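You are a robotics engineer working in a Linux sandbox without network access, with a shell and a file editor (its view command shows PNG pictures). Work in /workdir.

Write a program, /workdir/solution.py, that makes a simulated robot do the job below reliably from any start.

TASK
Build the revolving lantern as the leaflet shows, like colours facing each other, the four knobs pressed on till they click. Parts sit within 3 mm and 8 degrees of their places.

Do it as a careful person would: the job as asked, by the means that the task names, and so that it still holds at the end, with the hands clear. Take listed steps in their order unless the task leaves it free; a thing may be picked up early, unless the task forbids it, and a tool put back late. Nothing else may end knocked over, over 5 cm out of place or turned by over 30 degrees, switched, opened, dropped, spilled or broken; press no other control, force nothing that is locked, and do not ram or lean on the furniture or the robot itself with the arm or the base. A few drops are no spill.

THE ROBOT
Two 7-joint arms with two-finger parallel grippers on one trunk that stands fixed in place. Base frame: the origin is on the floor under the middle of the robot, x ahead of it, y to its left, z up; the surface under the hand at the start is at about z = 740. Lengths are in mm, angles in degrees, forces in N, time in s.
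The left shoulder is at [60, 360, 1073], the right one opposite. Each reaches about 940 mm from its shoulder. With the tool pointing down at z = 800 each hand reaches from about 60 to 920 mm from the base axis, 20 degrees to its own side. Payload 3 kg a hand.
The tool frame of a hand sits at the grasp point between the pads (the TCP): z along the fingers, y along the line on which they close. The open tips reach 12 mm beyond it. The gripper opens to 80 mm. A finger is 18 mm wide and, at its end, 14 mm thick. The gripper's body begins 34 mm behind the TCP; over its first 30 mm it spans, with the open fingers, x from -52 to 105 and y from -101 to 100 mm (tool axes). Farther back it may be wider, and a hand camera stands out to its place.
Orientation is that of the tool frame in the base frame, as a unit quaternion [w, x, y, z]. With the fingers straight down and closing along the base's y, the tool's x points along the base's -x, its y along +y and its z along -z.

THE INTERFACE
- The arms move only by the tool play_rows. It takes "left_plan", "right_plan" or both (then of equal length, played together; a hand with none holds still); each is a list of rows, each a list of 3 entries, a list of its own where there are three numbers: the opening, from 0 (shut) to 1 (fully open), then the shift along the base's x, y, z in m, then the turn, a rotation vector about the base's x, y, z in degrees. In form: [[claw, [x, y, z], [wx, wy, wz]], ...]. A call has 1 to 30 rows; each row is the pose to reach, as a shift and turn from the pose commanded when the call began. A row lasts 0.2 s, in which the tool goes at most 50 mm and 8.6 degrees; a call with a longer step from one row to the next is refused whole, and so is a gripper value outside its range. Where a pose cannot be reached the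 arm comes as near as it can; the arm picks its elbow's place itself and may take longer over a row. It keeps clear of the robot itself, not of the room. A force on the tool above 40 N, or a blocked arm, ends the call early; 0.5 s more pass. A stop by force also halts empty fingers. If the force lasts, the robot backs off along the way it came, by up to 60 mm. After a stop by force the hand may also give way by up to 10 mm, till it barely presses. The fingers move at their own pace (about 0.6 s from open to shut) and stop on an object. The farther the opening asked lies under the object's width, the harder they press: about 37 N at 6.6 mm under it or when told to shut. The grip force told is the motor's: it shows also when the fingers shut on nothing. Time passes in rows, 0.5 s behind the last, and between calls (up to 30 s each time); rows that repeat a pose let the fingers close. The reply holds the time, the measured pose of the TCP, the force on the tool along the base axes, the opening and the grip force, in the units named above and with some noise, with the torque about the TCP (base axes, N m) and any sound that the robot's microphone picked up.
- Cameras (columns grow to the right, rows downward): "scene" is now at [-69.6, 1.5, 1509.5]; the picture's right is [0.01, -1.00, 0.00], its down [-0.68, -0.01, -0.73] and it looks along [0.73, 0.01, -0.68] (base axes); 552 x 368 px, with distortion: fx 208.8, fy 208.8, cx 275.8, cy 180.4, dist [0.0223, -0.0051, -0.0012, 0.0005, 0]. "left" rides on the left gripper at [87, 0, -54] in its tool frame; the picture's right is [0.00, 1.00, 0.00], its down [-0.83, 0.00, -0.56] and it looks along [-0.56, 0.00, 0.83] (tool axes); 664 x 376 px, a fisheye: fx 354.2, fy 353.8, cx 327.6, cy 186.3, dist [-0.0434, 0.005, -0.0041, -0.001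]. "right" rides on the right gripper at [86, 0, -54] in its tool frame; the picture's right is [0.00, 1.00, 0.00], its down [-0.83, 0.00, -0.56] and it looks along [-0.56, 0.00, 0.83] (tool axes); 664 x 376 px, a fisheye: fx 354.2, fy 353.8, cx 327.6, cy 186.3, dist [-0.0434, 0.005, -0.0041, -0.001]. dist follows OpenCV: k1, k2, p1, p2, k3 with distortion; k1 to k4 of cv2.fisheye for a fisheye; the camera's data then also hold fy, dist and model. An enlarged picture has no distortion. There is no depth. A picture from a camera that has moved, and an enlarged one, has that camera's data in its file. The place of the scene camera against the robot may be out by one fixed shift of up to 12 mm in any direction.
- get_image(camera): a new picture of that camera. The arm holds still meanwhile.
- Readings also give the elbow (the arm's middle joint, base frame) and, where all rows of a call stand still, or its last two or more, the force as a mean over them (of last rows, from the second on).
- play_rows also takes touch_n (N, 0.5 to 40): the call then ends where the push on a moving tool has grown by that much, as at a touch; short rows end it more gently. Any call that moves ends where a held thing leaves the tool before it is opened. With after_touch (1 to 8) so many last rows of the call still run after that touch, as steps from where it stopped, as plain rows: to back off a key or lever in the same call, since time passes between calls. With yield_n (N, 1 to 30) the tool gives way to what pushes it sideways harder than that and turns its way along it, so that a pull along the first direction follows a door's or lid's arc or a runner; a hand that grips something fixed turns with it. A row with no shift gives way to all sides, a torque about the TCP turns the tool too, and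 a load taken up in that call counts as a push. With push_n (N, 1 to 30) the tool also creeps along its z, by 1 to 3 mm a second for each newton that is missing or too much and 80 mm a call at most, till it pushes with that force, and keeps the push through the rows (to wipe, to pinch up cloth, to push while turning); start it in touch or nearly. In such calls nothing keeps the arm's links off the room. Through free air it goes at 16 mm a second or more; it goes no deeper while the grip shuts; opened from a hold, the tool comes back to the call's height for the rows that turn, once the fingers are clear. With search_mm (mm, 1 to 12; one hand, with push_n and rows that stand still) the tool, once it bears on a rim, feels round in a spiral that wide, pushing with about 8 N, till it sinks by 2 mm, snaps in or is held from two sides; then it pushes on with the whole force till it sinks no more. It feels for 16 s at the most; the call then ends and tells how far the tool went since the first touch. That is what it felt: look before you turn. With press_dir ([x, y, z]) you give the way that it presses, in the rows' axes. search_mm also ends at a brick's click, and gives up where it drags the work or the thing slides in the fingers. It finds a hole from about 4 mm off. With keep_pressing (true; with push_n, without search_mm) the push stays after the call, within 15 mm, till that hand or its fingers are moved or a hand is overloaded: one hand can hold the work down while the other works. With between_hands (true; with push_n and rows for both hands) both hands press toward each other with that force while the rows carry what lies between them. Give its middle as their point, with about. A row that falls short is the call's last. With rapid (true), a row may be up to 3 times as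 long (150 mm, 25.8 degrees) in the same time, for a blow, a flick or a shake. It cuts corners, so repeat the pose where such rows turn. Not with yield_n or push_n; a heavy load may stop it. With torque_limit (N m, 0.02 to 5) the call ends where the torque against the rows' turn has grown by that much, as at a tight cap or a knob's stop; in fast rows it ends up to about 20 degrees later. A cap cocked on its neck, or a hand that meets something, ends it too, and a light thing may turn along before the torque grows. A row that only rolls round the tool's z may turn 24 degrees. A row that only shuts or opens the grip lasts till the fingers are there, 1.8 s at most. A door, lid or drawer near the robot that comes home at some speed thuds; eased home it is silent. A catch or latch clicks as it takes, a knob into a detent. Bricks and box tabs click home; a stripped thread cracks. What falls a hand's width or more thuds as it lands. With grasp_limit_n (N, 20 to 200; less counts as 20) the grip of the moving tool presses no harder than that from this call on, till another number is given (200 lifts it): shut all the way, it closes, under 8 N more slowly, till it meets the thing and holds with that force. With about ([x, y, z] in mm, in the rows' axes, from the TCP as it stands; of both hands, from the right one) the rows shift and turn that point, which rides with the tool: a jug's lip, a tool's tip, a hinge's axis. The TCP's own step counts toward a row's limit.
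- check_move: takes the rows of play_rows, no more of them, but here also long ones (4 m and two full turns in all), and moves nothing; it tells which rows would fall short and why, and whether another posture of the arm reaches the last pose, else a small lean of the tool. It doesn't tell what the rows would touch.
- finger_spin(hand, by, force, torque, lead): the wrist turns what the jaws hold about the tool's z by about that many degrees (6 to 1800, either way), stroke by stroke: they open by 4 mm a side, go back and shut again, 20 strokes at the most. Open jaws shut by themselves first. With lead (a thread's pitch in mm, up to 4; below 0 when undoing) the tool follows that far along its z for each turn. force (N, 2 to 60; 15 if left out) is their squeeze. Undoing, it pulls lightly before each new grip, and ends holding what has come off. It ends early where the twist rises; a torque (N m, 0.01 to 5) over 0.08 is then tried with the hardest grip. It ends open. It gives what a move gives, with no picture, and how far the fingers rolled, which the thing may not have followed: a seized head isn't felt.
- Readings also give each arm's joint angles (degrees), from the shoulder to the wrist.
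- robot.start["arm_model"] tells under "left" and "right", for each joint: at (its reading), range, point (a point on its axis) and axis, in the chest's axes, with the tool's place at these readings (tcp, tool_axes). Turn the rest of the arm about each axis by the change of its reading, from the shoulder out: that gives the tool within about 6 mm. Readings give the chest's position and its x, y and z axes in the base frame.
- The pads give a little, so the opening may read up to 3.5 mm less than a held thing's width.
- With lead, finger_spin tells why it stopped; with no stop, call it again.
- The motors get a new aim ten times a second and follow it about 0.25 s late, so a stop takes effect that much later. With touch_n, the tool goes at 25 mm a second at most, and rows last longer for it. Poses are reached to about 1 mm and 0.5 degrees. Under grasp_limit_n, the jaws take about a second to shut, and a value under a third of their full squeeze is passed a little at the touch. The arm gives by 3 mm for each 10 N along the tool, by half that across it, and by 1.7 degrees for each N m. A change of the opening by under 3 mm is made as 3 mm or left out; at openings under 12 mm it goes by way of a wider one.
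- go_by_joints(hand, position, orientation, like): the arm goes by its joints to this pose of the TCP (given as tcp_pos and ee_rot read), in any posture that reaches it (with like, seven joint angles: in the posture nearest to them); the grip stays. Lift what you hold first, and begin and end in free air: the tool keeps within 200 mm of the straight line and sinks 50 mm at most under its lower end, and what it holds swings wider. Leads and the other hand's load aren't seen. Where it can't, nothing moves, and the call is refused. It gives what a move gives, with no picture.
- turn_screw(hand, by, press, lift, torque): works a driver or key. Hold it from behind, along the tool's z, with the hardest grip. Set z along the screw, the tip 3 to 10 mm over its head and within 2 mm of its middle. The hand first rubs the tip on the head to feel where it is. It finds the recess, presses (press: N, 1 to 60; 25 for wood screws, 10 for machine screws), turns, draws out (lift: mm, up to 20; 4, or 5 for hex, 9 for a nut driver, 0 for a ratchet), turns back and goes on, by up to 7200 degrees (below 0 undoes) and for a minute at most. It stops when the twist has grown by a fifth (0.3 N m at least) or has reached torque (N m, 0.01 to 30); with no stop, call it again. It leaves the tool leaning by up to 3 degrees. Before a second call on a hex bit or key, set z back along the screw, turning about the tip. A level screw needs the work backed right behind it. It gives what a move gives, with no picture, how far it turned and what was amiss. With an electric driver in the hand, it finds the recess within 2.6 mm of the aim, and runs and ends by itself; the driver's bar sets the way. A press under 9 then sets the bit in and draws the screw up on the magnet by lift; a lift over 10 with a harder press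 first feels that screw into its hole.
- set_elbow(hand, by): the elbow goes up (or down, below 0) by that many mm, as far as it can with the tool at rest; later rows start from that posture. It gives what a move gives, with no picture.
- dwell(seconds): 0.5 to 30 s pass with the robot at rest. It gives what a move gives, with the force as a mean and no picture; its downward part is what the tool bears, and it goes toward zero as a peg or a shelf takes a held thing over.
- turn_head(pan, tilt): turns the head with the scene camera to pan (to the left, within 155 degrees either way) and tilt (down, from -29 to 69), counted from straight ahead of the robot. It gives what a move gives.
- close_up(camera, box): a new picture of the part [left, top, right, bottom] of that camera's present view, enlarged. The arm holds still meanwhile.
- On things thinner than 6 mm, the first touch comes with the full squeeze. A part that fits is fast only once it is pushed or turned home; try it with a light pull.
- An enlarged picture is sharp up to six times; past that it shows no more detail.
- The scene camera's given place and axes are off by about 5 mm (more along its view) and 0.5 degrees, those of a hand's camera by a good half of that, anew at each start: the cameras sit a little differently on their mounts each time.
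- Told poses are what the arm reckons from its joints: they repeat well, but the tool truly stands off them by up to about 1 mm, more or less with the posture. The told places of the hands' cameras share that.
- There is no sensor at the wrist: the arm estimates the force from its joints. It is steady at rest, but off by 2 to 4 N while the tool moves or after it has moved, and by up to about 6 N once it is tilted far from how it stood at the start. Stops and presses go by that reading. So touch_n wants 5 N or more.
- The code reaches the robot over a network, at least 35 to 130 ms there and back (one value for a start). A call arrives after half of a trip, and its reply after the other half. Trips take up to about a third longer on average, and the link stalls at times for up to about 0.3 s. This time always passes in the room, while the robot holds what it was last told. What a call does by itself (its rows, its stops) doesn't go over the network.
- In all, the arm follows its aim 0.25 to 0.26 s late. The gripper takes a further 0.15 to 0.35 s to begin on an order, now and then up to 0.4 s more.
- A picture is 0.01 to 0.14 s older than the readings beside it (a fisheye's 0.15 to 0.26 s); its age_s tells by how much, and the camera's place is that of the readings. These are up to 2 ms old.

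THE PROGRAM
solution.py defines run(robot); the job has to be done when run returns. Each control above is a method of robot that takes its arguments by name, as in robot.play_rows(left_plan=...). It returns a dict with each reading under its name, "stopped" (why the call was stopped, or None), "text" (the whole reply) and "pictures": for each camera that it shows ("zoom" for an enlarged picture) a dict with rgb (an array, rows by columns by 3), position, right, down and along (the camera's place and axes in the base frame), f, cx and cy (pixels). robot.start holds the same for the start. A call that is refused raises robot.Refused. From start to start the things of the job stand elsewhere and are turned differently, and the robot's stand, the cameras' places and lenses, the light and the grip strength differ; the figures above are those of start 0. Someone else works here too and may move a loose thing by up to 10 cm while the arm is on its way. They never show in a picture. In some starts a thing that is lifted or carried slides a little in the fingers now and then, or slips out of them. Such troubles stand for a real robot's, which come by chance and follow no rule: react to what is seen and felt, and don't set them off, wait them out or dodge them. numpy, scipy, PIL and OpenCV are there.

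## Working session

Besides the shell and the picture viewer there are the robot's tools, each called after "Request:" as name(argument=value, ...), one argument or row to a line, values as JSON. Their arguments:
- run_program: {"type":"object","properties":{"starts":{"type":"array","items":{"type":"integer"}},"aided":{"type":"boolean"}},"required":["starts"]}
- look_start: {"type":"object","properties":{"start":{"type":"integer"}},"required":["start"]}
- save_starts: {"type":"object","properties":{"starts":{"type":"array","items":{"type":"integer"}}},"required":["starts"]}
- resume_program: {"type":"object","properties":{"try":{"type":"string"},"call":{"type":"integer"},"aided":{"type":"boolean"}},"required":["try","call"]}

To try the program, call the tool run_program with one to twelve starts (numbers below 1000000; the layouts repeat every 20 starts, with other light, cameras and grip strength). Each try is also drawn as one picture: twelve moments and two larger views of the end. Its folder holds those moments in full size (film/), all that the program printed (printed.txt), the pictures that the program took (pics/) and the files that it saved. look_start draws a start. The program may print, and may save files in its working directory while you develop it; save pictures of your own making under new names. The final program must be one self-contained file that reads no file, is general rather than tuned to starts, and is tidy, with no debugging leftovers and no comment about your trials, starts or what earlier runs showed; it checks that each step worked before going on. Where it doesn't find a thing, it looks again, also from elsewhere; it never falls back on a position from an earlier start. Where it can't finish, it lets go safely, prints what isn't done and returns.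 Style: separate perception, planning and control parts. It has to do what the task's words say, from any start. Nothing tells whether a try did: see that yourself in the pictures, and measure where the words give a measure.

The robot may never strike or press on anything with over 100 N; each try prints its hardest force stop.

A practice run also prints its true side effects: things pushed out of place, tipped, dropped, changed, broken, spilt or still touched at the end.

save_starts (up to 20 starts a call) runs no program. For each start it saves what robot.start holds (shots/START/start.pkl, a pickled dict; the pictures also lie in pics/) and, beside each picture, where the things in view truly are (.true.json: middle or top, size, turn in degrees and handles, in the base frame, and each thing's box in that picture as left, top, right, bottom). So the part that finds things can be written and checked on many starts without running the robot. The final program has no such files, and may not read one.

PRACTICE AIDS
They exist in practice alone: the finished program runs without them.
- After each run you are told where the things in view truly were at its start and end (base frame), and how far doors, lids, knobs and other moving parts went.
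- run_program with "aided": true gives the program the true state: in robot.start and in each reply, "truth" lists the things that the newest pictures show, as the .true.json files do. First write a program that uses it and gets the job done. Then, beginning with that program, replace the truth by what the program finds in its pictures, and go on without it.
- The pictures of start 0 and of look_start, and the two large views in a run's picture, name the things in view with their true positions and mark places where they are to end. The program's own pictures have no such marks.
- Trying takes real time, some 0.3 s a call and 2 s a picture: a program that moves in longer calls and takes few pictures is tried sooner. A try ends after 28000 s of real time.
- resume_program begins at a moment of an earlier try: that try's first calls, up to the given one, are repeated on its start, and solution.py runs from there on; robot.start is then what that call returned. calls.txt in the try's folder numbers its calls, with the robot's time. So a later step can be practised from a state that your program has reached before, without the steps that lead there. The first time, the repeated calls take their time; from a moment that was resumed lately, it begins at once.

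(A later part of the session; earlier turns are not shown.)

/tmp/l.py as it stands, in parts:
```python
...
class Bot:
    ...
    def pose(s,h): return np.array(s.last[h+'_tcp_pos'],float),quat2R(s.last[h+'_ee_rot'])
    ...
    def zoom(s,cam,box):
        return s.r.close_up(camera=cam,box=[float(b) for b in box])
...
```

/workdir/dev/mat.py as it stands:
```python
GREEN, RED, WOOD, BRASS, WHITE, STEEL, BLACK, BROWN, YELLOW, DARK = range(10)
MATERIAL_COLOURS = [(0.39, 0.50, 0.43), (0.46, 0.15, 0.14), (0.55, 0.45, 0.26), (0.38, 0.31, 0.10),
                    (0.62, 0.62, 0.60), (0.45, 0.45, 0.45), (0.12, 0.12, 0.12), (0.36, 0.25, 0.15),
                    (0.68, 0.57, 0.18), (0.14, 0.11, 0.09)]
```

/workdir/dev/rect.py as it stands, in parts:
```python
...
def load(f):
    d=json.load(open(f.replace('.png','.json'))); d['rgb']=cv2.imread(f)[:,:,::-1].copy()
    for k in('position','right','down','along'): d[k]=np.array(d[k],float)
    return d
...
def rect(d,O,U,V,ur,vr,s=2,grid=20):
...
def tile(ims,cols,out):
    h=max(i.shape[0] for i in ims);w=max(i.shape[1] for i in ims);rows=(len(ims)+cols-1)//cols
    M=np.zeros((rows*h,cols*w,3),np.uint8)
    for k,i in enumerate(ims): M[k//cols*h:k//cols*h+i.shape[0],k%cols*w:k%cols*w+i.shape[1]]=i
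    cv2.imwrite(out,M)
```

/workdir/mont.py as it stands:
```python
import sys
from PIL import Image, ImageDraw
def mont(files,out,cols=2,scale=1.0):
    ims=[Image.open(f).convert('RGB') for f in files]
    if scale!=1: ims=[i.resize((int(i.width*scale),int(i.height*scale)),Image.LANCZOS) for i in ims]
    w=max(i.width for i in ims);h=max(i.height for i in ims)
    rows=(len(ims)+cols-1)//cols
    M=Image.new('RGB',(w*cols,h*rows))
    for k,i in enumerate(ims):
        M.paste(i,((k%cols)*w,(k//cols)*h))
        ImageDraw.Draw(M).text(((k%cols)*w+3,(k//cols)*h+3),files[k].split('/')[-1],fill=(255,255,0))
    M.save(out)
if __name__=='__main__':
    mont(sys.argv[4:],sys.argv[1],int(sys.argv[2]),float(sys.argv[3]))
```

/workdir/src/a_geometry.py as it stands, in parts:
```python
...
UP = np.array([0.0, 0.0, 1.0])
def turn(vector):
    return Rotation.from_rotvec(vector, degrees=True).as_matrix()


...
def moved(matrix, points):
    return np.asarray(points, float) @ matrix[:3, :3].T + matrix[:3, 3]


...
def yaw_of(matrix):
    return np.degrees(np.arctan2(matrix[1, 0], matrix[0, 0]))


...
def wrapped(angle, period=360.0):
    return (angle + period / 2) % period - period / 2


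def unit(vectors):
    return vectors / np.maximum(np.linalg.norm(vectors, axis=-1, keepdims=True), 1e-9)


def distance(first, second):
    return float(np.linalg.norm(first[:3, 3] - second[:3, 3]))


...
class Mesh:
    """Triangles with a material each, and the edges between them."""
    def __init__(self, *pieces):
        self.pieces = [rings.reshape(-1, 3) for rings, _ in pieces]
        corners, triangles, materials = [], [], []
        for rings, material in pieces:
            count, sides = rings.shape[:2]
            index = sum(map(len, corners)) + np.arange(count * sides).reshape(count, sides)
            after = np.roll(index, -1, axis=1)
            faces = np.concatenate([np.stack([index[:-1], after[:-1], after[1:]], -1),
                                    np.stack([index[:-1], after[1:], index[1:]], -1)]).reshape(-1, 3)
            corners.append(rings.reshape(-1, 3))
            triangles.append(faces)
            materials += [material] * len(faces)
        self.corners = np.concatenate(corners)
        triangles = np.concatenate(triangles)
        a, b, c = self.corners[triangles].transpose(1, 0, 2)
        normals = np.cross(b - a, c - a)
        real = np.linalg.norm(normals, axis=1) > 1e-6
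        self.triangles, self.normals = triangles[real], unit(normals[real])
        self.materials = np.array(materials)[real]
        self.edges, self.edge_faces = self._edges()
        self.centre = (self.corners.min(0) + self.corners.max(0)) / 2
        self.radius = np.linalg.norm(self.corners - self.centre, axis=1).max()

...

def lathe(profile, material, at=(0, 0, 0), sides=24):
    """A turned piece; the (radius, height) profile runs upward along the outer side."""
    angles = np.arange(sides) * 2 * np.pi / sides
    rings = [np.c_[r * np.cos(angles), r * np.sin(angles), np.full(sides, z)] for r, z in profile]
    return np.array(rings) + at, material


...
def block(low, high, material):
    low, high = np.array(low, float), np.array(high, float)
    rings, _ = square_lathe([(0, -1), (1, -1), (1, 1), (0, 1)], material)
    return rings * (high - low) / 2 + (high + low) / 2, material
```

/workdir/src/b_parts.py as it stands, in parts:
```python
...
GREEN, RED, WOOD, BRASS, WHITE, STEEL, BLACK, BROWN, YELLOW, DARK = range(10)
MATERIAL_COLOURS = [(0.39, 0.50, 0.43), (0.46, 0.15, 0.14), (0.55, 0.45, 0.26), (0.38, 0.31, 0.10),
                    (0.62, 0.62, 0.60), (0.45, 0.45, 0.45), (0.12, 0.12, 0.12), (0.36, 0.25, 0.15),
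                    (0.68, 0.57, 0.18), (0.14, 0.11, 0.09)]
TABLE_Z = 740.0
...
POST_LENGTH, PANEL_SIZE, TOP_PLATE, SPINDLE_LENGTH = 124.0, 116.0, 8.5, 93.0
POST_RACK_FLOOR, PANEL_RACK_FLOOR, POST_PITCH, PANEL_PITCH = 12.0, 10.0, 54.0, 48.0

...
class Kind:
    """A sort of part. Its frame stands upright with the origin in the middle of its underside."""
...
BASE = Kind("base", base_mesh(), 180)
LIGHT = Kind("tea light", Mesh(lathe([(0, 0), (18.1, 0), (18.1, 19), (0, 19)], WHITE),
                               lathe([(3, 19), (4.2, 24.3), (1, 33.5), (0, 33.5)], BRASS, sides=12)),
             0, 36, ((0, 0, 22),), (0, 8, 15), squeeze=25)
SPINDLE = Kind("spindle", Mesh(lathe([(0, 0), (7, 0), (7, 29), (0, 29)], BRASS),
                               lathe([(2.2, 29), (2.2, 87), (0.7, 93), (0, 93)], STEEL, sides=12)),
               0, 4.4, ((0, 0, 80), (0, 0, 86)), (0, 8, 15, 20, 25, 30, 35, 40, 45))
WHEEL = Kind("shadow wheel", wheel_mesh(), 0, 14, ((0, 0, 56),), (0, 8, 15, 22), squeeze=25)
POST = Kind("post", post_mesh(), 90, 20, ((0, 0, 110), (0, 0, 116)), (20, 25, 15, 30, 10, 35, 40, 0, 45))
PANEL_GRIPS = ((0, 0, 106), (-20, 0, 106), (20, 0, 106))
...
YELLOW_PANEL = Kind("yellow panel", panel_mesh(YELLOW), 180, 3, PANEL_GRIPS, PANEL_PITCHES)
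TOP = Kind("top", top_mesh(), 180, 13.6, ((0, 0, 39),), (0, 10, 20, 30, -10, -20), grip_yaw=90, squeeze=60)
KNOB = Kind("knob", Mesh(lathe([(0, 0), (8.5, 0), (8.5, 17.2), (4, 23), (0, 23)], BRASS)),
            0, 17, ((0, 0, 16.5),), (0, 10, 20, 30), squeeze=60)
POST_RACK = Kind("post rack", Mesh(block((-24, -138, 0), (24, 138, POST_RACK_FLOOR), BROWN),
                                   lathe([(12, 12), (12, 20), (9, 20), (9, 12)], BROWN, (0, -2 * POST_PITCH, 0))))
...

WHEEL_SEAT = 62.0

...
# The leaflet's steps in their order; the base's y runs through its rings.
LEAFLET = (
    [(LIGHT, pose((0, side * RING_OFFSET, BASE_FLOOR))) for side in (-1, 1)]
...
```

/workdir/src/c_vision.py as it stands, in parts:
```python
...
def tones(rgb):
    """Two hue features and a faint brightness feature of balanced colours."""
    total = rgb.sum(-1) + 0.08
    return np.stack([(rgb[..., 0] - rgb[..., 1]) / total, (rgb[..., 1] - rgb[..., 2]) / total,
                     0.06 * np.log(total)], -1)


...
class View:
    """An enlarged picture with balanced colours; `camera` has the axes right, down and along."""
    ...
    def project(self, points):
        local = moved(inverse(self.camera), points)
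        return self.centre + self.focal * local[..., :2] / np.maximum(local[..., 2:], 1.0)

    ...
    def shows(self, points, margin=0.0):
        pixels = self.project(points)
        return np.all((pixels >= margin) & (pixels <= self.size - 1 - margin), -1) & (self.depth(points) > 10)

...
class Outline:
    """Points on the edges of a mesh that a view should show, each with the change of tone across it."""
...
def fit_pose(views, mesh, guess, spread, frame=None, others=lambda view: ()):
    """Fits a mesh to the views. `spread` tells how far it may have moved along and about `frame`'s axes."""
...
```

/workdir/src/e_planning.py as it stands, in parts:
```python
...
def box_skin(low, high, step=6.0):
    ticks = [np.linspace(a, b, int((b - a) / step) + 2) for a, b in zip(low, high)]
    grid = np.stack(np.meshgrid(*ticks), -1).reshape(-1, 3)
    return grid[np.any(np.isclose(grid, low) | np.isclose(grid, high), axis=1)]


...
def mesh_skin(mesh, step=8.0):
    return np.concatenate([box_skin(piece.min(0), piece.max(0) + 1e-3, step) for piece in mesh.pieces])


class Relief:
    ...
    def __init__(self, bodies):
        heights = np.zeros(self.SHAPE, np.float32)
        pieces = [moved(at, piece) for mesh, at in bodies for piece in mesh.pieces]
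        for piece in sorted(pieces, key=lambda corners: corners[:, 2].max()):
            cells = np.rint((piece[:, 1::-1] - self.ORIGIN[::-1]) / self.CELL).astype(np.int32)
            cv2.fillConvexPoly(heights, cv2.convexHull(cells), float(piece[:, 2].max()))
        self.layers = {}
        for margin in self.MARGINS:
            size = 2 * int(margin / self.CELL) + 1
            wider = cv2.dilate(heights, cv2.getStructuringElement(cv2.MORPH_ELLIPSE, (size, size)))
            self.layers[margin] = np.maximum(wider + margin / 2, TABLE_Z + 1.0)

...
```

View /tmp/m.png

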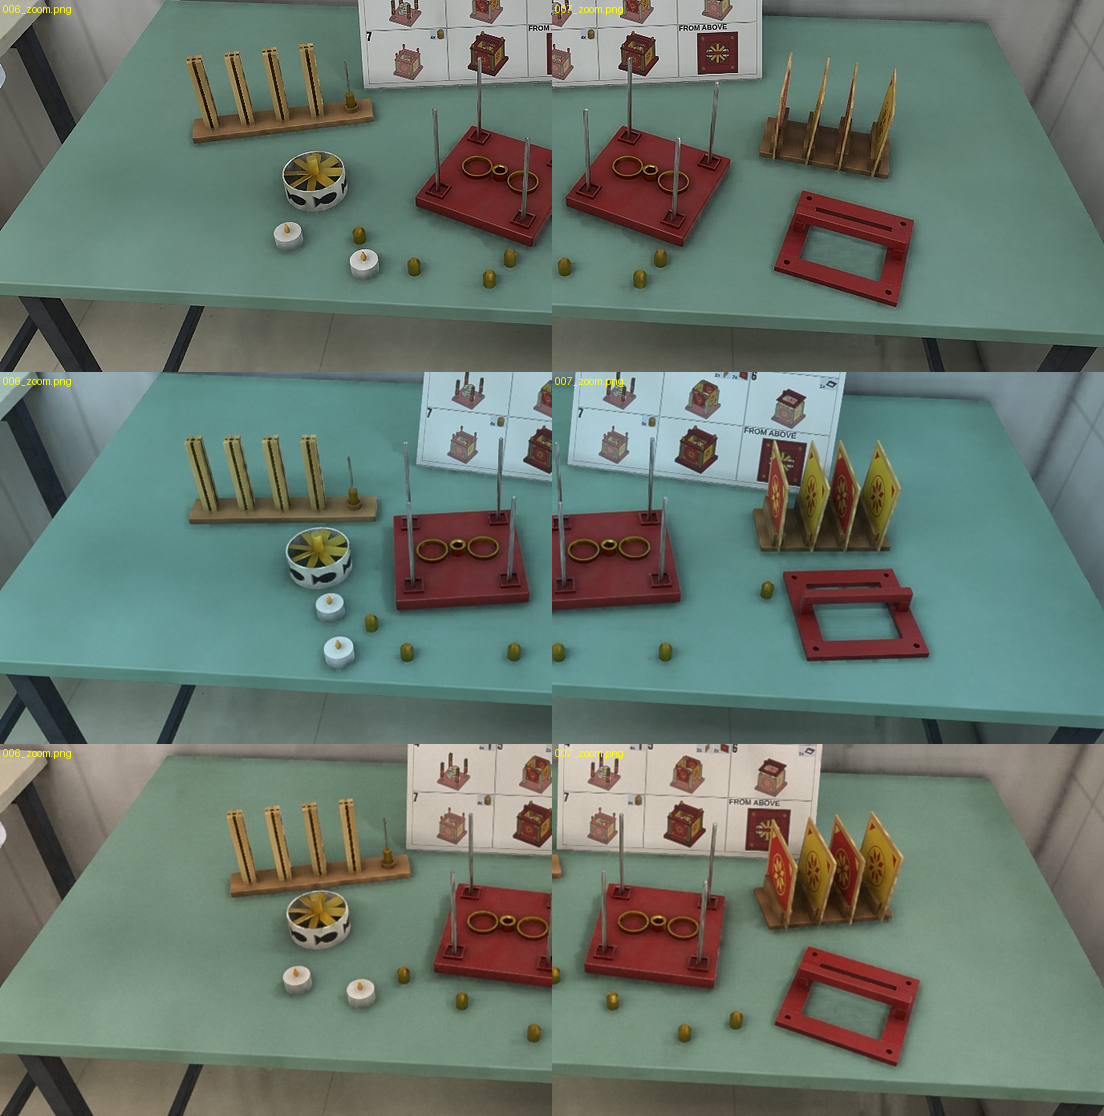

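```bash
cd /workdir && grep -n close_up runs/006_start1/calls.txt | head -8; head -c 600 runs/006_start1/calls.txt; python3 - <<'E'
import json,glob
for f in sorted(glob.glob('runs/006_start1/pics/*zoom.json'))[:8]:
    d=json.load(open(f)); print(f[-13:],d['f'],d['cx'],d['cy'],d['position'])
print(json.load(open('runs/006_start1/pics/000_left.json')))
import pickle
st=pickle.load(open('shots/0/start.pkl','rb')); print(list(st)); print({k:(v if k!='rgb' else v.shape) for k,v in st['pictures']['scene'].items()})
print(st['arm_model']['left'])
E
cat dev/e4.py; sed -n 1,83p dev/dims.py | head -50
```

```text
5:5 8.7 s close_up
6:6 8.9 s close_up
7:7 9.0 s close_up
8:8 9.1 s close_up
9:9 9.2 s close_up
10:10 9.4 s close_up
13:13 14.1 s close_up
14:14 14.3 s close_up
1 1.8 s play_rows
2 4.8 s play_rows
3 7.2 s play_rows
4 8.6 s play_rows
5 8.7 s close_up
6 8.9 s close_up
7 9.0 s close_up
8 9.1 s close_up
9 9.2 s close_up
10 9.4 s close_up
11 12.6 s play_rows
12 14.0 s play_rows
13 14.1 s close_up
14 14.3 s close_up
15 14.4 s close_up
16 14.5 s close_up
17 14.6 s close_up
18 19.3 s play_rows
19 20.7 s play_rows
20 20.8 s close_up
21 23.4 s play_rows
22 25.6 s play_rows
23 27.1 s play_rows
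24 27.2 s close_up
25 29.2 s play_rows
26 30.6 s play_rows
27 30.7 s close_up
28 30.8 s close_up
29 31.0 s close_up
30 33.4 s play_rows
31 35.2 s play_rows
32 37.0 s play_006_zoom.json 679.6 334.8 337.4 [594.6, 43.3, 1042.8]
007_zoom.json 2477.0 -235.3 -90.3 [594.6, 43.3, 1042.8]
008_zoom.json 2477.0 811.6 -170.6 [594.6, 43.3, 1042.8]
009_zoom.json 2408.8 -230.5 971.6 [594.6, 43.3, 1042.8]
010_zoom.json 2444.4 1019.8 867.5 [594.6, 43.3, 1042.8]
011_zoom.json 1525.9 337.0 342.1 [594.6, 43.3, 1042.8]
015_zoom.json 867.1 335.3 268.5 [629.9, 295.8, 1157.0]
016_zoom.json 2477.0 -135.7 568.7 [629.9, 295.8, 1157.0]
{'position': [295.9, 630.3, 1097.4], 'right': [0.0005, 1.0, 0.0021], 'down': [0.8266, -0.0015, 0.5628], 'along': [0.5628, 0.0015, -0.8266], 'f': 354.2, 'cx': 327.6, 'cy': 186.3, 'fy': 353.8, 'dist': [-0.0434, 0.005, -0.0041, -0.001], 'model': 'fisheye', 'age_s': 0.202}
['stopped', 'text', 'time_s', 'left_tcp_pos', 'left_ee_rot', 'left_force', 'left_wrist_torque', 'left_grip_width', 'left_gripper_force', 'left_joint angles', 'left_elbow', 'right_tcp_pos', 'right_ee_rot', 'right_force', 'right_wrist_torque', 'right_grip_width', 'right_gripper_force', 'right_joint angles', 'right_elbow', 'chest position', 'chest axes', 'head pan, tilt', 'pictures', 'arm_model']
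{'position': array([-6.9600e+01,  1.5000e+00,  1.5095e+03]), 'right': array([ 0.0148, -0.9999,  0.    ]), 'down': array([-0.6801, -0.01  , -0.733 ]), 'along': array([ 0.7329,  0.0108, -0.6802]), 'f': 208.8, 'cx': 275.8, 'cy': 180.4, 'fy': 208.8, 'dist': array([ 0.0223, -0.0051, -0.0012,  0.0005,  0.    ]), 'model': 'radial', 'age_s': 0.043, 'rgb': (368, 552, 3)}
{'at': [-39.03, -20.55, 0.21, 144.1, 0.04, 56.37, -38.88], 'range': [[-164.0, 164.0], [-99.0, 99.0], [-164.0, 164.0], [6.0, 174.0], [-164.0, 164.0], [-33.0, 179.0], [-209.0, 119.0]], 'point': [[60.0, 360.0, 0.0], [60.0, 360.0, 0.0], [-26.2, 290.2, 295.9], [34.0, 338.6, 324.9], [318.7, 568.0, 181.3], [318.7, 568.0, 181.3], [387.3, 623.3, 74.5]], 'axis': [[0.0, 0.0, -1.0], [-0.6297, 0.7769, 0.0], [0.2726, 0.221, -0.9364], [-0.627, 0.779, 0.0013], [-0.6487, -0.5231, 0.5528], [-0.6273, 0.7788, 0.0007], [-0.0006, -0.0014, 1.0]], 'slides': [False, False, False, False, False, False, False], 'tcp': [387.4, 623.5, -25.5], 'tool_axes': [[-1.0, 0.0005, -0.0006], [0.0005, 1.0, 0.0014], [0.0006, 0.0014, -1.0]]}
def run(robot):
    b=Bot(robot)
    tr={t['name']:t for t in robot.start['truth']} if isinstance(robot.start['truth'],list) else {t['name']:t for t in robot.start['truth']['things']}
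    B=np.array(tr['lantern base']['centre']);B[2]=760; a=tr['lantern base']['yaw']+90; Rb=rz(a)
    b.move('right',[480,-400,1060],tool(0,0))
    b.move('left',[600,300,1060],tool(0,0))
    cs=[B+Rb@[i*70,j*70,0] for i in(1,-1) for j in(1,-1)]
    def zs(tips=False):
        for c in cs: b.zoom_at('left',c,70)
    b.look('left',B,tool(0,-10),310); b.move('left',b.pose('left')[0],hold=3); b.zoom_at('left',B,260); zs(); b.zoom_at('left',B,130)
    b.look('left',B,tool(-70,0),480); b.move('left',b.pose('left')[0],hold=3); b.zoom_at('left',B+[0,0,50],300); zs()
    b.look('left',B,tool(50,0),400); b.move('left',b.pose('left')[0],hold=3); b.zoom_at('left',B+[0,0,50],300)
    b.move('left',[560,150,1000],tool(0,20))
    b.look('left',B+[0,0,70],tool(0,40),450); b.move('left',b.pose('left')[0],hold=3); b.zoom_at('left',B+[0,0,60],300)
    b.look('left',B+[0,0,70],tool(0,40),260); b.move('left',b.pose('left')[0],hold=3); b.zoom_at('left',B+[0,0,60],300);b.zoom_at('left',B,130)
    b.zoom_at('left',B+Rb@[-65,65,135],50)
    # settling
    b.move('left',[700,250,1000],tool(-10,25))
    def play(sh,n,hold):
        rows=[[1.0,[float(x)*min(1,k/n)/1000 for x in sh],[0,0,0]] for k in range(1,n+hold+1)]
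        r=robot.play_rows(left_plan=rows); return np.array(r['left_tcp_pos']),r
    p0,_=play([0,0,0],1,5); cmd=p0.copy()
    for sh,n,hold in [([0,0,0],1,5),([0,0,40],1,0),([0,0,0],1,0),([0,0,0],1,0),([0,0,0],1,5),([0,0,-40],4,0),([0,0,0],1,2),([0,40,0],2,2),([0,0,0],1,2),([0,-40,0],2,2),([40,0,0],2,2),([-40,0,0],2,2)]+[([.3,0,0],1,1)]*4+[([-.3,0,0],1,1)]*4+[([0,.3,0],1,1)]*4+[([0,-.3,0],1,1)]*4+[([0,0,-5],2,1)]*4+[([0,0,-40],8,1)]*2:
        p,r=play(sh,n,hold); cmd=cmd+sh
        print('S',sh,n,hold,p-cmd,r['left_force'],r.get('left_mean force'))
import sys,glob,json
exec(open('src/a_geometry.py').read()); exec(open('dev/mat.py').read()); exec(open('src/c_vision.py').read())
sys.path.insert(0,'dev'); import rect
np.set_printoptions(precision=2,suppress=True,linewidth=160)
F=sorted(glob.glob('runs/005_start0/pics/*zoom.png'))
V=[View(rect.load(f),(1,1,1)) for f in F]
C4=[(1,1),(-1,1),(-1,-1),(1,-1)]
def base(d):
    H=d['H'];b=d['bev'];w=d['w']
    P=[square_lathe([(0,0),(w-b,0),(w-.3*b,.3*b),(w,b),(w,H-b),(w-.3*b,H-.3*b),(w-b,H),(0,H)],RED)]
    for i,j in C4:
        at=(i*d['s'],j*d['s'],0)
        P.append(square_lathe([(d['so'],H),(d['so'],d['sh']),(d['si'],d['sh']),(11,d['sh']-1),(11,H)],RED,at))
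        P.append(lathe([(d['rr'],H),(d['rr'],d['rh']-1.5),(1.7,d['rh']),(0,d['rh'])],STEEL,at,12))
    for j in(1,-1):
        at=(0,j*d['ry'],0)
        P.append(lathe([(d['ro'],H),(d['ro'],d['rz'])],RED,at)); P.append(lathe([(d['ro'],d['rz']),(d['ri'],d['rz'])],BRASS,at)); P.append(lathe([(d['ri'],d['rz']),(d['ri'],H)],RED,at))
    P.append(lathe([(d['co'],H),(d['co'],d['cz'])],RED)); P.append(lathe([(d['co'],d['cz']),(d['ci'],d['cz'])],BRASS)); P.append(lathe([(d['ci'],d['cz']),(d['ci'],H)],DARK))
    return Mesh(*P)
def knob(d): return Mesh(lathe([(0,0),(d['r'],0),(d['r'],d['h']),(d['r2'],d['H']),(0,d['H'])],BRASS))
def light(d): return Mesh(lathe([(0,0),(d['r'],0),(d['r'],d['h']),(0,d['h'])],WHITE),lathe([(3,d['h']),(d['fr'],d['fz']),(1,d['H']),(0,d['H'])],BRASS,sides=12))
def wheel(d): return Mesh(lathe([(d['ri'],0),(d['r'],0),(d['r'],d['h']),(d['ri'],d['h'])],WHITE),lathe([(d['ri'],d['h']),(d['ri'],0)],DARK),lathe([(d['hr'],30),(d['hr'],d['H']-3),(5,d['H']),(0,d['H'])],YELLOW))
def spindle(d): return Mesh(lathe([(0,0),(d['r'],0),(d['r'],d['h']),(0,d['h'])],BRASS),lathe([(d['n'],d['h']),(d['n'],d['H']-6),(.7,d['H']),(0,d['H'])],STEEL,sides=12))
def post(d):
    g,w,H=d['g'],d['w'],d['H']
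    return Mesh(*[block((min(i*g,i*w),min(j*g,j*w),0),(max(i*g,i*w),max(j*g,j*w),H),WOOD) for i,j in C4],block((-d['c'],-d['c'],0),(d['c'],d['c'],H),WOOD),lathe([(d['r'],H+.05),(0,H+.05)],DARK,sides=16))
def top(d):
    w,i,t=d['w'],d['i'],d['t']
    return Mesh(square_lathe([(i,0),(w,0),(w,t),(i,t),(i,0)],RED),block((-d['hw'],-d['hl'],d['hz']),(d['hw'],d['hl'],d['H']),RED),
      block((-d['hw'],d['pi'],t),(d['hw'],d['hl'],d['hz']),RED),block((-d['hw'],-d['hl'],t),(d['hw'],-d['pi'],d['hz']),RED),*[lathe([(d['r'],t+.05),(0,t+.05)],DARK,(a*d['s'],b*d['s'],0),16) for a,b in C4])
def panel(d):
    w,t,f=d['w'],d['t'],d['f']
    return Mesh(block((-w,-t,0),(w,t,d['H']),WOOD),block((-f,-t-.05,d['H']/2-f),(f,t+.05,d['H']/2+f),RED))
def solve(build,d,free,at,views,spread,mount,free_mount=False,others=(),nuis=(.3,.3,.3,.03,.03,.03),pre=None):
    d=dict(d); N=np.zeros((len(views),6)); mount=mount.copy()
    def setc():
        for v,n in zip(views,N): v.camera=v.told@small_motion(mount+n)
    setc()
    if pre: at=fit_pose(views,build(d),at,pre,others=lambda v:others).at
    for reach in ((5,4,3) if free_mount else ())+(3,2.5,2,1.5,1.2,1,.8,.6,.6):
        mesh=build(d); O=[Outline(v,mesh,at,others,900).scan(reach) for v in views]; M=[o.matches() for o in O]
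        K=len(free); n=12+K+6*len(views)
        sig=np.r_[spread,([3,3,3,.3,.3,.3] if free_mount else [1e-4]*6),[.7 if reach<=2.5 else 1e-3]*K,np.tile(nuis,len(views))]
        A=np.diag(sig**-2.);b=np.zeros(n)
        if free_mount: b[6:12]=-mount/sig[6:12]**2
        b[12+K:]=-N.ravel()/sig[12+K:]**2
        dm=[build({**d,k:d[k]+.01}) for k in free]
        rms=[]
        for k,(o,(f,t)) in enumerate(zip(O,M)):
            r=o.misses(at,f);w=firm_weights(o,r,t,.4*reach)*5
```

```bash
cd /workdir
ls runs/005_start0/pics/*zoom.png | wc -l; python3 mont.py /tmp/m.png 6 0.3 runs/005_start0/pics/*zoom.png
```

```text
24
```

View /tmp/m.png

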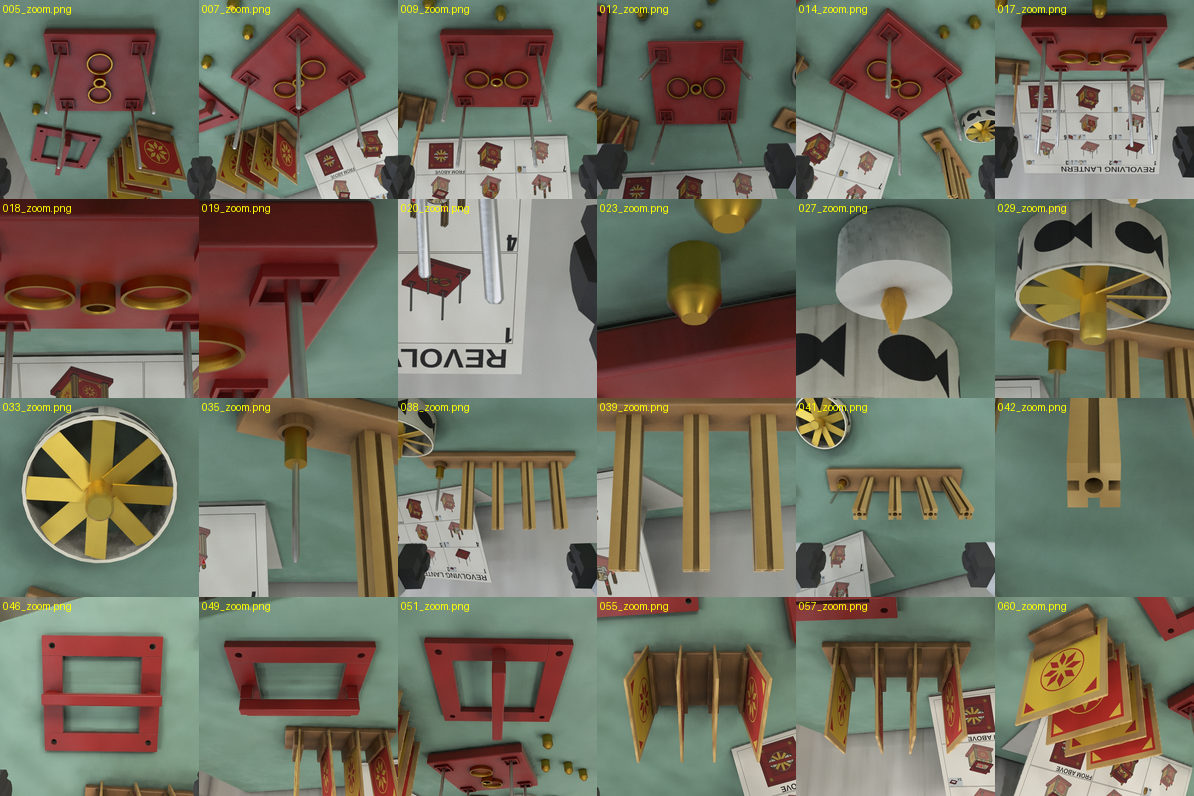

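```bash
cd /workdir && cat > dev/common.py <<'E'
import sys,glob,json,pickle,time,os
sys.path.insert(0,'/workdir/dev'); import rect
for _f in sorted(glob.glob('/workdir/src/[a-f]_*.py')): exec(compile(open(_f).read(),_f,'exec'))
np.set_printoptions(precision=2,suppress=True,linewidth=200)
def overlay(view,bodies,up=1,count=900,col=(0,255,255)):
    im=cv2.resize((view.rgb[:,:,::-1]*300).clip(0,255).astype(np.uint8),None,fx=up,fy=up,interpolation=cv2.INTER_CUBIC)
    for k,(m,at) in enumerate(bodies):
        if not view.shows(moved(at,m.corners)).any(): continue
        o=Outline(view,m,at,bodies[:k]+bodies[k+1:],count)
        for p,c in zip(o.pixels,o.coloured):
            q=np.rint((p+.5)*up-.5).astype(int); im[q[1],q[0]]=col if c else (255,0,255)
    return im
KINDS={'lantern base':BASE,'lantern post':POST,'lantern panel':RED_PANEL,'tea light':LIGHT,'lantern spindle':SPINDLE,'shadow wheel':WHEEL,'lantern top':TOP,'lantern knob':KNOB}
def truth(s):
    seen={}
    for f in glob.glob(f'/workdir/shots/{s}/pics/*.true.json'):
        for t in json.load(open(f))['things']: seen[(t['name'],tuple(t['centre']))]=t
    return [(KINDS[t['name']],pose(t['centre'][:2]+[t['foot_top_z'][0]],t['yaw']+(0 if 'panel' in t['name'] else 90))) for t in seen.values()]
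E
cat > /tmp/t.py <<'E'
exec(open('dev/common.py').read())
V={n:rect.load(f'runs/005_start0/pics/{n:03d}_zoom.png') for n in(35,38,41,55,57,60)}
T=truth(0)
P=pose((876,327,740),-22); Q=pose((844,-230,740),-20)
ims=[]
for n,R,z in((41,P,12),(38,P,12),(55,Q,10),(60,Q,10)):
    ims.append(rect.rect(V[n],moved(R,[0,0,z]),R[:3,1]*-1,R[:3,0],(-150,150),(-70,70),2,20))
ims.append(rect.rect(V[60],moved(Q,[0,-79,0]),Q[:3,0],UP,(-80,80),(-10,130),2,20))
ims.append(rect.rect(V[57],moved(Q,[-42,0,0]),-Q[:3,1],UP,(-150,150),(-10,130),2,20))
rect.tile(ims,2,'/tmp/m.png')
E
python3 /tmp/t.py
```

```text
(no output)
```

View /tmp/m.png

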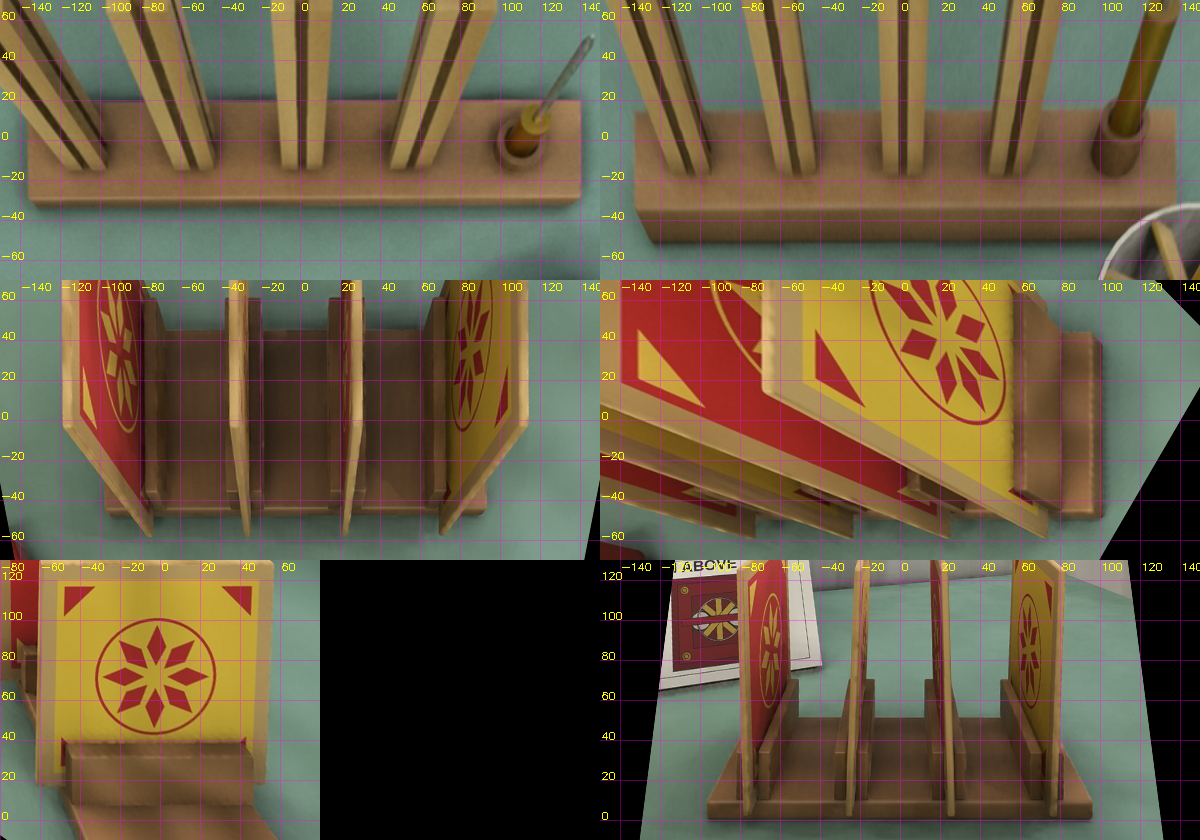

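```bash
cd /workdir && python3 - <<'E'
import re
p='src/b_parts.py'; s=open(p).read()
a=s.index('POST_RACK = Kind'); b=s.index('WHEEL_SEAT =')
s=s[:a]+'''POST_RACK = Kind("post rack", Mesh(block((-25, -138, 0), (25, 138, POST_RACK_FLOOR), BROWN),
                                   lathe([(11.5, 12), (11.5, 22), (8.5, 22), (8.5, 12)], BROWN, (0, -108, 0))), 360)
PANEL_RACK = Kind("panel rack", Mesh(block((-45, -95, 0), (45, 95, PANEL_RACK_FLOOR), BROWN), *[
    block((-45, slot + y - 2.5, PANEL_RACK_FLOOR), (45, slot + y + 2.5, 33), BROWN)
    for slot in PANEL_SLOTS for y in (4.7, -4.7)]), 180)
SHEET = Kind("leaflet", Mesh(*[block((9.4 * step, -214, 17.6 * step), (9.4 * step + 12, 214, 17.6 * step + 17.6), WHITE)
                               for step in range(15)]), 360)

RACK_CONTENTS = {
    POST_RACK: [(SPINDLE, pose((0, -108, POST_RACK_FLOOR)))]
    + [(POST, pose((0, y, POST_RACK_FLOOR))) for y in (-54, 0, 54, 108)],
    PANEL_RACK: [(YELLOW_PANEL, pose((0, y, PANEL_RACK_FLOOR))) for y in PANEL_SLOTS]}

'''+s[b:]
s=s.replace("POST_RACK_FLOOR, PANEL_RACK_FLOOR, POST_PITCH, PANEL_PITCH = 12.0, 10.0, 54.0, 48.0","POST_RACK_FLOOR, PANEL_RACK_FLOOR, PANEL_SLOTS = 12.0, 10.0, (-72, -24, 24, 72)")
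s=s.replace("((0, 0, 110), (0, 0, 116))","((0, 0, 117),)").replace("LEAFLET = (","STEPS = (")
open(p,'w').write(s)
p='src/a_geometry.py'; s=open(p).read()
s=s.replace('''        self.pieces = [rings.reshape(-1, 3) for rings, _ in pieces]
''','''        self.pieces = pieces
''')
s=s.replace('''def lathe(''','''def joined(bodies):
    """One mesh made of several (mesh, pose)."""
    return Mesh(*[(moved(at, rings), material) for mesh, at in bodies for rings, material in mesh.pieces])


def lathe(''')
open(p,'w').write(s)
p='src/e_planning.py'; s=open(p).read()
s=s.replace("box_skin(piece.min(0), piece.max(0) + 1e-3, step) for piece in mesh.pieces","box_skin(rings.min((0, 1)), rings.max((0, 1)) + 1e-3, step) for rings, _ in mesh.pieces")
s=s.replace("[moved(at, piece) for mesh, at in bodies for piece in mesh.pieces]","[moved(at, rings).reshape(-1, 3) for mesh, at in bodies for rings, _ in mesh.pieces]")
open(p,'w').write(s)
E
cat > src/d_survey.py <<'E'


# =============================================================================
# Perception: finding things on the table by their colours and sizes
# =============================================================================

FAMILIES = ((GREEN,), (RED,), (WOOD, BRASS, BROWN, YELLOW), (WHITE, STEEL, BLACK, DARK))
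FAMILY_OF = np.array([[material in family for family in FAMILIES].index(True) for material in range(DARK + 1)])


def table_gains(pictures):
    """The gains that give the table top, the commonest greenish colour in the pictures, its known colour."""
    colours = np.concatenate([np.asarray(picture["rgb"], float)[::4, ::4, :3].reshape(-1, 3) for picture in pictures])
    colours = colours[colours[:, 1] > np.maximum(colours[:, 0], 30)]
    greenness = (2 * colours[:, 1] - colours[:, 0] - colours[:, 2]) / colours.sum(1)
    typical = np.median(colours[greenness > np.median(greenness)], axis=0)
    hues = tones(colours / 255)[:, :2]
    for _ in range(3):
        typical = np.median(colours[np.linalg.norm(hues - tones(typical / 255)[:2], axis=1) < 0.03], axis=0)
    return np.array(MATERIAL_COLOURS[GREEN]) / (typical / 255)


def family_shares(rgb):
    """How much each colour belongs to each family of materials."""
    apart = np.sum((tones(rgb)[..., None, :2] - MATERIAL_TONES[:, :2]) ** 2, axis=-1) / (2 * 0.03 ** 2)
    apart = np.stack([apart[..., list(family)].min(-1) for family in FAMILIES], -1)
    likely = np.exp(apart.min(-1, keepdims=True) - apart)
    return (likely / likely.sum(-1, keepdims=True)).astype(np.float32)


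class Probes:
    """Points spread over the surface of a mesh as it rests on the table, and the corners of its hull."""

    def __init__(self, mesh, rest, count=260):
        generator = np.random.default_rng(0)
        corners = moved(rest, mesh.corners)
        triangles, normals = corners[mesh.triangles], mesh.normals @ rest[:3, :3].T
        areas = np.linalg.norm(np.cross(*(triangles[:, 1:] - triangles[:, :1]).transpose(1, 0, 2)), axis=1)
        areas = np.cumsum(areas * (normals[:, 2] > -0.5))
        faces = generator.permutation(np.searchsorted(areas, (np.arange(count) + 0.5) / count * areas[-1]))
        self.points = np.einsum("ij,ijk->ik", generator.dirichlet((1, 1, 1), count), triangles[faces])
        self.normals, self.families = normals[faces], FAMILY_OF[mesh.materials[faces]]
        self.hull = corners[np.unique((corners @ generator.normal(size=(3, 60))).argmax(0))]


class Chart:
    """Pictures taken from one place, laid flat on the table top."""

    CELL, LOW, HIGH = 2.0, np.array([470.0, -600.0]), np.array([1230.0, 700.0])
    AROUND = np.array([(np.cos(a), np.sin(a)) for a in np.arange(12) * np.pi / 6]).T

    def __init__(self, views):
        self.eye = views[0].eye
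        xs, ys = (np.arange(low, high, self.CELL) for low, high in zip(self.LOW, self.HIGH))
        grid = np.stack(np.meshgrid(xs, ys, [TABLE_Z], indexing="ij"), -1)[:, :, 0]
        rgb, self.open = np.zeros(grid.shape), np.zeros(grid.shape[:2], np.uint8)
        for view in views:
            shown = view.shows(grid)
            rgb[shown], self.open[shown] = view.colours(view.project(grid))[shown], 1
        self.shares = family_shares(rgb)

    def cells(self, points):
        flat = self.eye[:2] + (points[..., :2] - self.eye[:2]) * (
            (self.eye[2] - TABLE_Z) / np.maximum(self.eye[2] - points[..., 2:], 1.0))
        return (flat - self.LOW) / self.CELL

    def explain(self, mesh, at):
        """Takes what a known thing covers out of the search."""
        for rings, _ in mesh.pieces:
            outline = cv2.convexHull(np.rint(self.cells(moved(at, rings))[..., ::-1]).astype(np.int32).reshape(-1, 2))
            cv2.fillConvexPoly(self.open, outline, 0)
            cv2.polylines(self.open, [outline], True, 0, 4)

    def _evidence(self, blur):
        """Layer 0 tells where there is anything but table, the others where there is each family."""
        anything = 1 - self.shares[..., :1]
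        layers = np.concatenate([anything, 0.5 * anything + 0.5 * self.shares[..., 1:]], -1) * self.open[..., None]
        return np.pad(cv2.GaussianBlur(layers, (0, 0), blur / self.CELL), ((1, 1), (1, 1), (0, 0)))

    def _scores(self, evidence, probes, places, count):
        """For places (x, y, yaw): the share of the mesh that shows its colours, less what spills over its outline."""
        def read(cells, layer):
            index = np.clip(np.rint(cells) + 1, 0, np.array(evidence.shape[:2]) - 1).astype(int)
            return evidence[index[..., 0], index[..., 1], layer]

        axes = turn(np.outer(places[:, 2], UP)).transpose(0, 2, 1)
        origins = np.c_[places[:, :2], np.full(len(places), TABLE_Z)][:, None]
        toward = unit(self.eye - origins) @ axes.transpose(0, 2, 1)
        weights = np.maximum(toward[:, 0] @ probes.normals[:count].T, 0)
        covered = read(self.cells(probes.points[:count] @ axes + origins), probes.families[:count])
        hull = self.cells(probes.hull @ axes + origins)
        rim = np.take_along_axis(hull, (hull @ self.AROUND).argmax(1)[..., None], 1) + self.AROUND.T * 7 / self.CELL
        rim = np.concatenate([rim, (rim + np.roll(rim, 1, axis=1)) / 2], 1)
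        return np.sum(weights * covered, 1) / weights.sum(1) - 0.6 * read(rim, 0).mean(1)

    def find(self, mesh, yaws, low, high, rest=np.eye(4)):
        """The pose within these bounds where the mesh explains the pictures best, and its score (1 at most)."""
        probes, generator = Probes(mesh, rest), np.random.default_rng(0)
        step = np.clip(mesh.radius / 6, 5, 16)
        width = np.array([step, step, np.degrees(1.5 * step / mesh.radius) if yaws[1] > yaws[0] else 1e-3])
        low, high = np.r_[low, yaws[0]], np.r_[high, yaws[1] + 1e-3]
        places = np.stack(np.meshgrid(*map(np.arange, low, high, width)), -1).reshape(-1, 3)
        evidence = self._evidence(step / 3)
        scores = np.concatenate([self._scores(evidence, probes, some, 60)
                                 for some in np.array_split(places, len(places) // 2000 + 1)])
        for kept in (150, 60, 25, 10):
            places, width = places[np.argsort(-scores)[:kept]], width / 2
            places = np.concatenate([places, places[generator.integers(len(places), size=600)]
                                     + generator.normal(size=(600, 3)) * width])
            scores = self._scores(self._evidence(max(width[0] / 2, 1.0)), probes, places, None)
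        x, y, yaw = places[scores.argmax()]
        return pose((x, y, TABLE_Z), yaw) @ rest, float(scores.max())
E
cat > /tmp/t.py <<'E'
exec(open('dev/common.py').read())
ims=[]
for s in (2,5,7,11,17,19):
    pics=[rect.load(f) for f in sorted(glob.glob(f'runs/007_start{s}/pics/*zoom.png'))]
    g=table_gains(pics); V=[View(p,g) for p in pics]; t=time.time(); C=Chart(V); T=truth(s)
    found=[]; line=f'{s} g{g} '
    for kind,n,yaws,lo,hi in((SHEET,1,(-30,30),(900,-250),(1150,250)),(BASE,1,(-90,90),(560,-250),(950,300)),(TOP,1,(-90,90),(520,-450),(950,450)),(POST_RACK,1,(-60,60),(650,0),(1000,520)),(PANEL_RACK,1,(-60,60),(650,-450),(1000,0)),(WHEEL,1,(0,0),(510,-450),(950,550)),(LIGHT,3,(0,0),(510,-450),(950,550)),(KNOB,5,(0,0),(510,-450),(950,550))):
        mesh=joined([(kind.mesh,pose())]+[(k.mesh,a) for k,a in RACK_CONTENTS.get(kind,[])])
        for i in range(n):
            at,sc=C.find(mesh,yaws,lo,hi)
            f=fit_pose(V,mesh,at,(4,4,.01,.01,.01,3 if kind.period else .01),others=lambda v:found) if kind is not SHEET else Fit(at,0,0)
            C.explain(mesh,f.at); found.append((mesh,f.at))
            c=[a for k,a in T if k is kind]
            e=''
            if c:
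                a=min(c,key=lambda a:distance(a,f.at)); e=f'd{(f.at-a)[:2,3].round()}'+(f' {wrapped(yaw_of(f.at)-yaw_of(a),180):.0f}' if kind.period else '')
            else: e=f'{f.at[:2,3].round()} {yaw_of(f.at):.0f}'
            line+=f'| {kind.name} {sc:.2f} {f.support:.2f} {e}'
    print(line,'%.1fs'%(time.time()-t))
    if s in(2,7,17): ims+=[overlay(v,found) for v in V]
rect.tile(ims,2,'/tmp/m.png')
E
python3 /tmp/t.py
```

```text
2 g[1.01 1.   0.94] | leaflet 0.36 0.00 [966. 105.] -30| base 0.89 0.88 d[25. 11.] -0| top 0.97 0.86 d[23.  8.] -0| post rack 0.91 0.74 [897. 383.] 16| panel rack 0.89 0.45 [ 874. -239.] -12| shadow wheel 0.73 0.80 d[25. 13.]| tea light 0.86 0.68 d[24. 12.]| tea light 0.86 0.71 d[25. 14.]| tea light 0.49 0.09 d[ -82. -595.]| knob 0.89 0.91 d[24. 12.]| knob 0.87 0.66 d[  46. -114.]| knob 0.86 0.89 d[  8. -88.]| knob 0.86 0.77 d[23. 11.]| knob 0.18 0.00 d[ -69. -502.] 2.9s
5 g[0.83 0.83 0.82] | leaflet 0.37 0.00 [938. 115.] -36| base 0.78 0.18 d[-6. 14.] 79| top 0.93 0.84 d[-4.  1.] -0| post rack 0.91 0.76 [843. 365.] 14| panel rack 0.84 0.39 [ 842. -167.] 31| shadow wheel 0.76 0.69 d[-4.  1.]| tea light 0.85 0.69 d[-3.  1.]| tea light 0.84 0.70 d[-4.  2.]| tea light 0.36 0.23 d[ 130. -294.]| knob 0.84 0.73 d[-5.  0.]| knob 0.85 0.88 d[-4.  1.]| knob 0.84 1.00 d[ 13. -93.]| knob 0.83 0.95 d[ 21. -48.]| knob 0.42 0.31 d[ 198. -169.] 2.7s
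7 g[1.07 0.9  0.79] | leaflet 0.44 0.00 [904.  -1.] -33| base 0.85 0.67 d[14. 10.] 0| top 0.93 0.75 d[11.  4.] 0| post rack 0.83 0.45 [852. 372.] 6| panel rack 0.74 0.10 [ 848. -273.] 64| shadow wheel 0.70 0.51 d[15. 16.]| tea light 0.91 0.70 d[12. 13.]| tea light 0.88 0.65 d[14. 15.]| tea light 0.22 0.23 d[ 142. -343.]| knob 0.88 0.84 d[11. 13.]| knob 0.86 0.84 d[10. 11.]| knob 0.83 0.85 d[  21. -126.]| knob 0.26 0.08 d[ 220. -268.]| knob 0.12 0.55 d[265.  55.] 2.6s
11 g[0.94 0.92 0.91] | leaflet 0.46 0.00 [950. 148.] -22| base 0.88 0.71 d[ 1. -6.] -89| top 0.92 0.84 d[  4. -10.] 1| post rack 0.89 0.62 [842. 321.] -2| panel rack 0.87 0.41 [ 848. -231.] 10| shadow wheel 0.66 0.75 d[ 1. -4.]| tea light 0.88 0.76 d[-3. -5.]| tea light 0.88 0.62 d[-1. -5.]| tea light 0.81 0.12 d[320.  10.]| knob 0.86 0.82 d[-2. -6.]| knob 0.84 0.85 d[-1. -6.]| knob 0.83 0.91 d[-10. -63.]| knob 0.83 0.95 d[   8. -117.]| knob 0.39 0.00 d[340.  49.] 2.6s
17 g[0.86 0.91 0.91] | leaflet 0.45 0.00 [896.  31.] -35| base 0.83 0.65 d[0. 4.] -90| top 0.93 0.84 d[1. 4.] 0| post rack 0.89 0.81 [872. 316.] 14| panel rack 0.82 0.11 [ 833. -242.] 49| shadow wheel 0.77 0.67 d[-1.  5.]| tea light 0.85 0.78 d[-0.  5.]| tea light 0.85 0.68 d[1. 4.]| tea light 0.47 0.08 d[329. -29.]| knob 0.86 0.81 d[-1.  4.]| knob 0.84 1.00 d[-0.  4.]| knob 0.84 0.83 d[-48. -91.]| knob 0.83 0.95 d[ -22. -158.]| knob 0.82 0.29 d[ 204. -384.] 2.7s
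19 g[1.14 1.17 1.19] | leaflet 0.47 0.00 [935.  43.] -33| base 0.87 0.75 d[23. -8.] -89| top 0.93 0.82 d[ 26. -10.] -0| post rack 0.90 0.71 [865. 361.] -1| panel rack 0.83 0.52 [ 850. -248.] 4| shadow wheel 0.59 0.82 d[22. -9.]| tea light 0.90 0.83 d[22. -8.]| tea light 0.89 0.81 d[21. -9.]| tea light 0.55 0.12 d[ -71. -590.]| knob 0.87 0.96 d[21. -9.]| knob 0.87 0.80 d[21. -9.]| knob 0.87 0.93 d[ -48. -211.]| knob 0.83 0.88 d[ -81. -128.]| knob 0.18 0.00 d[-176. -574.] 2.8s
```

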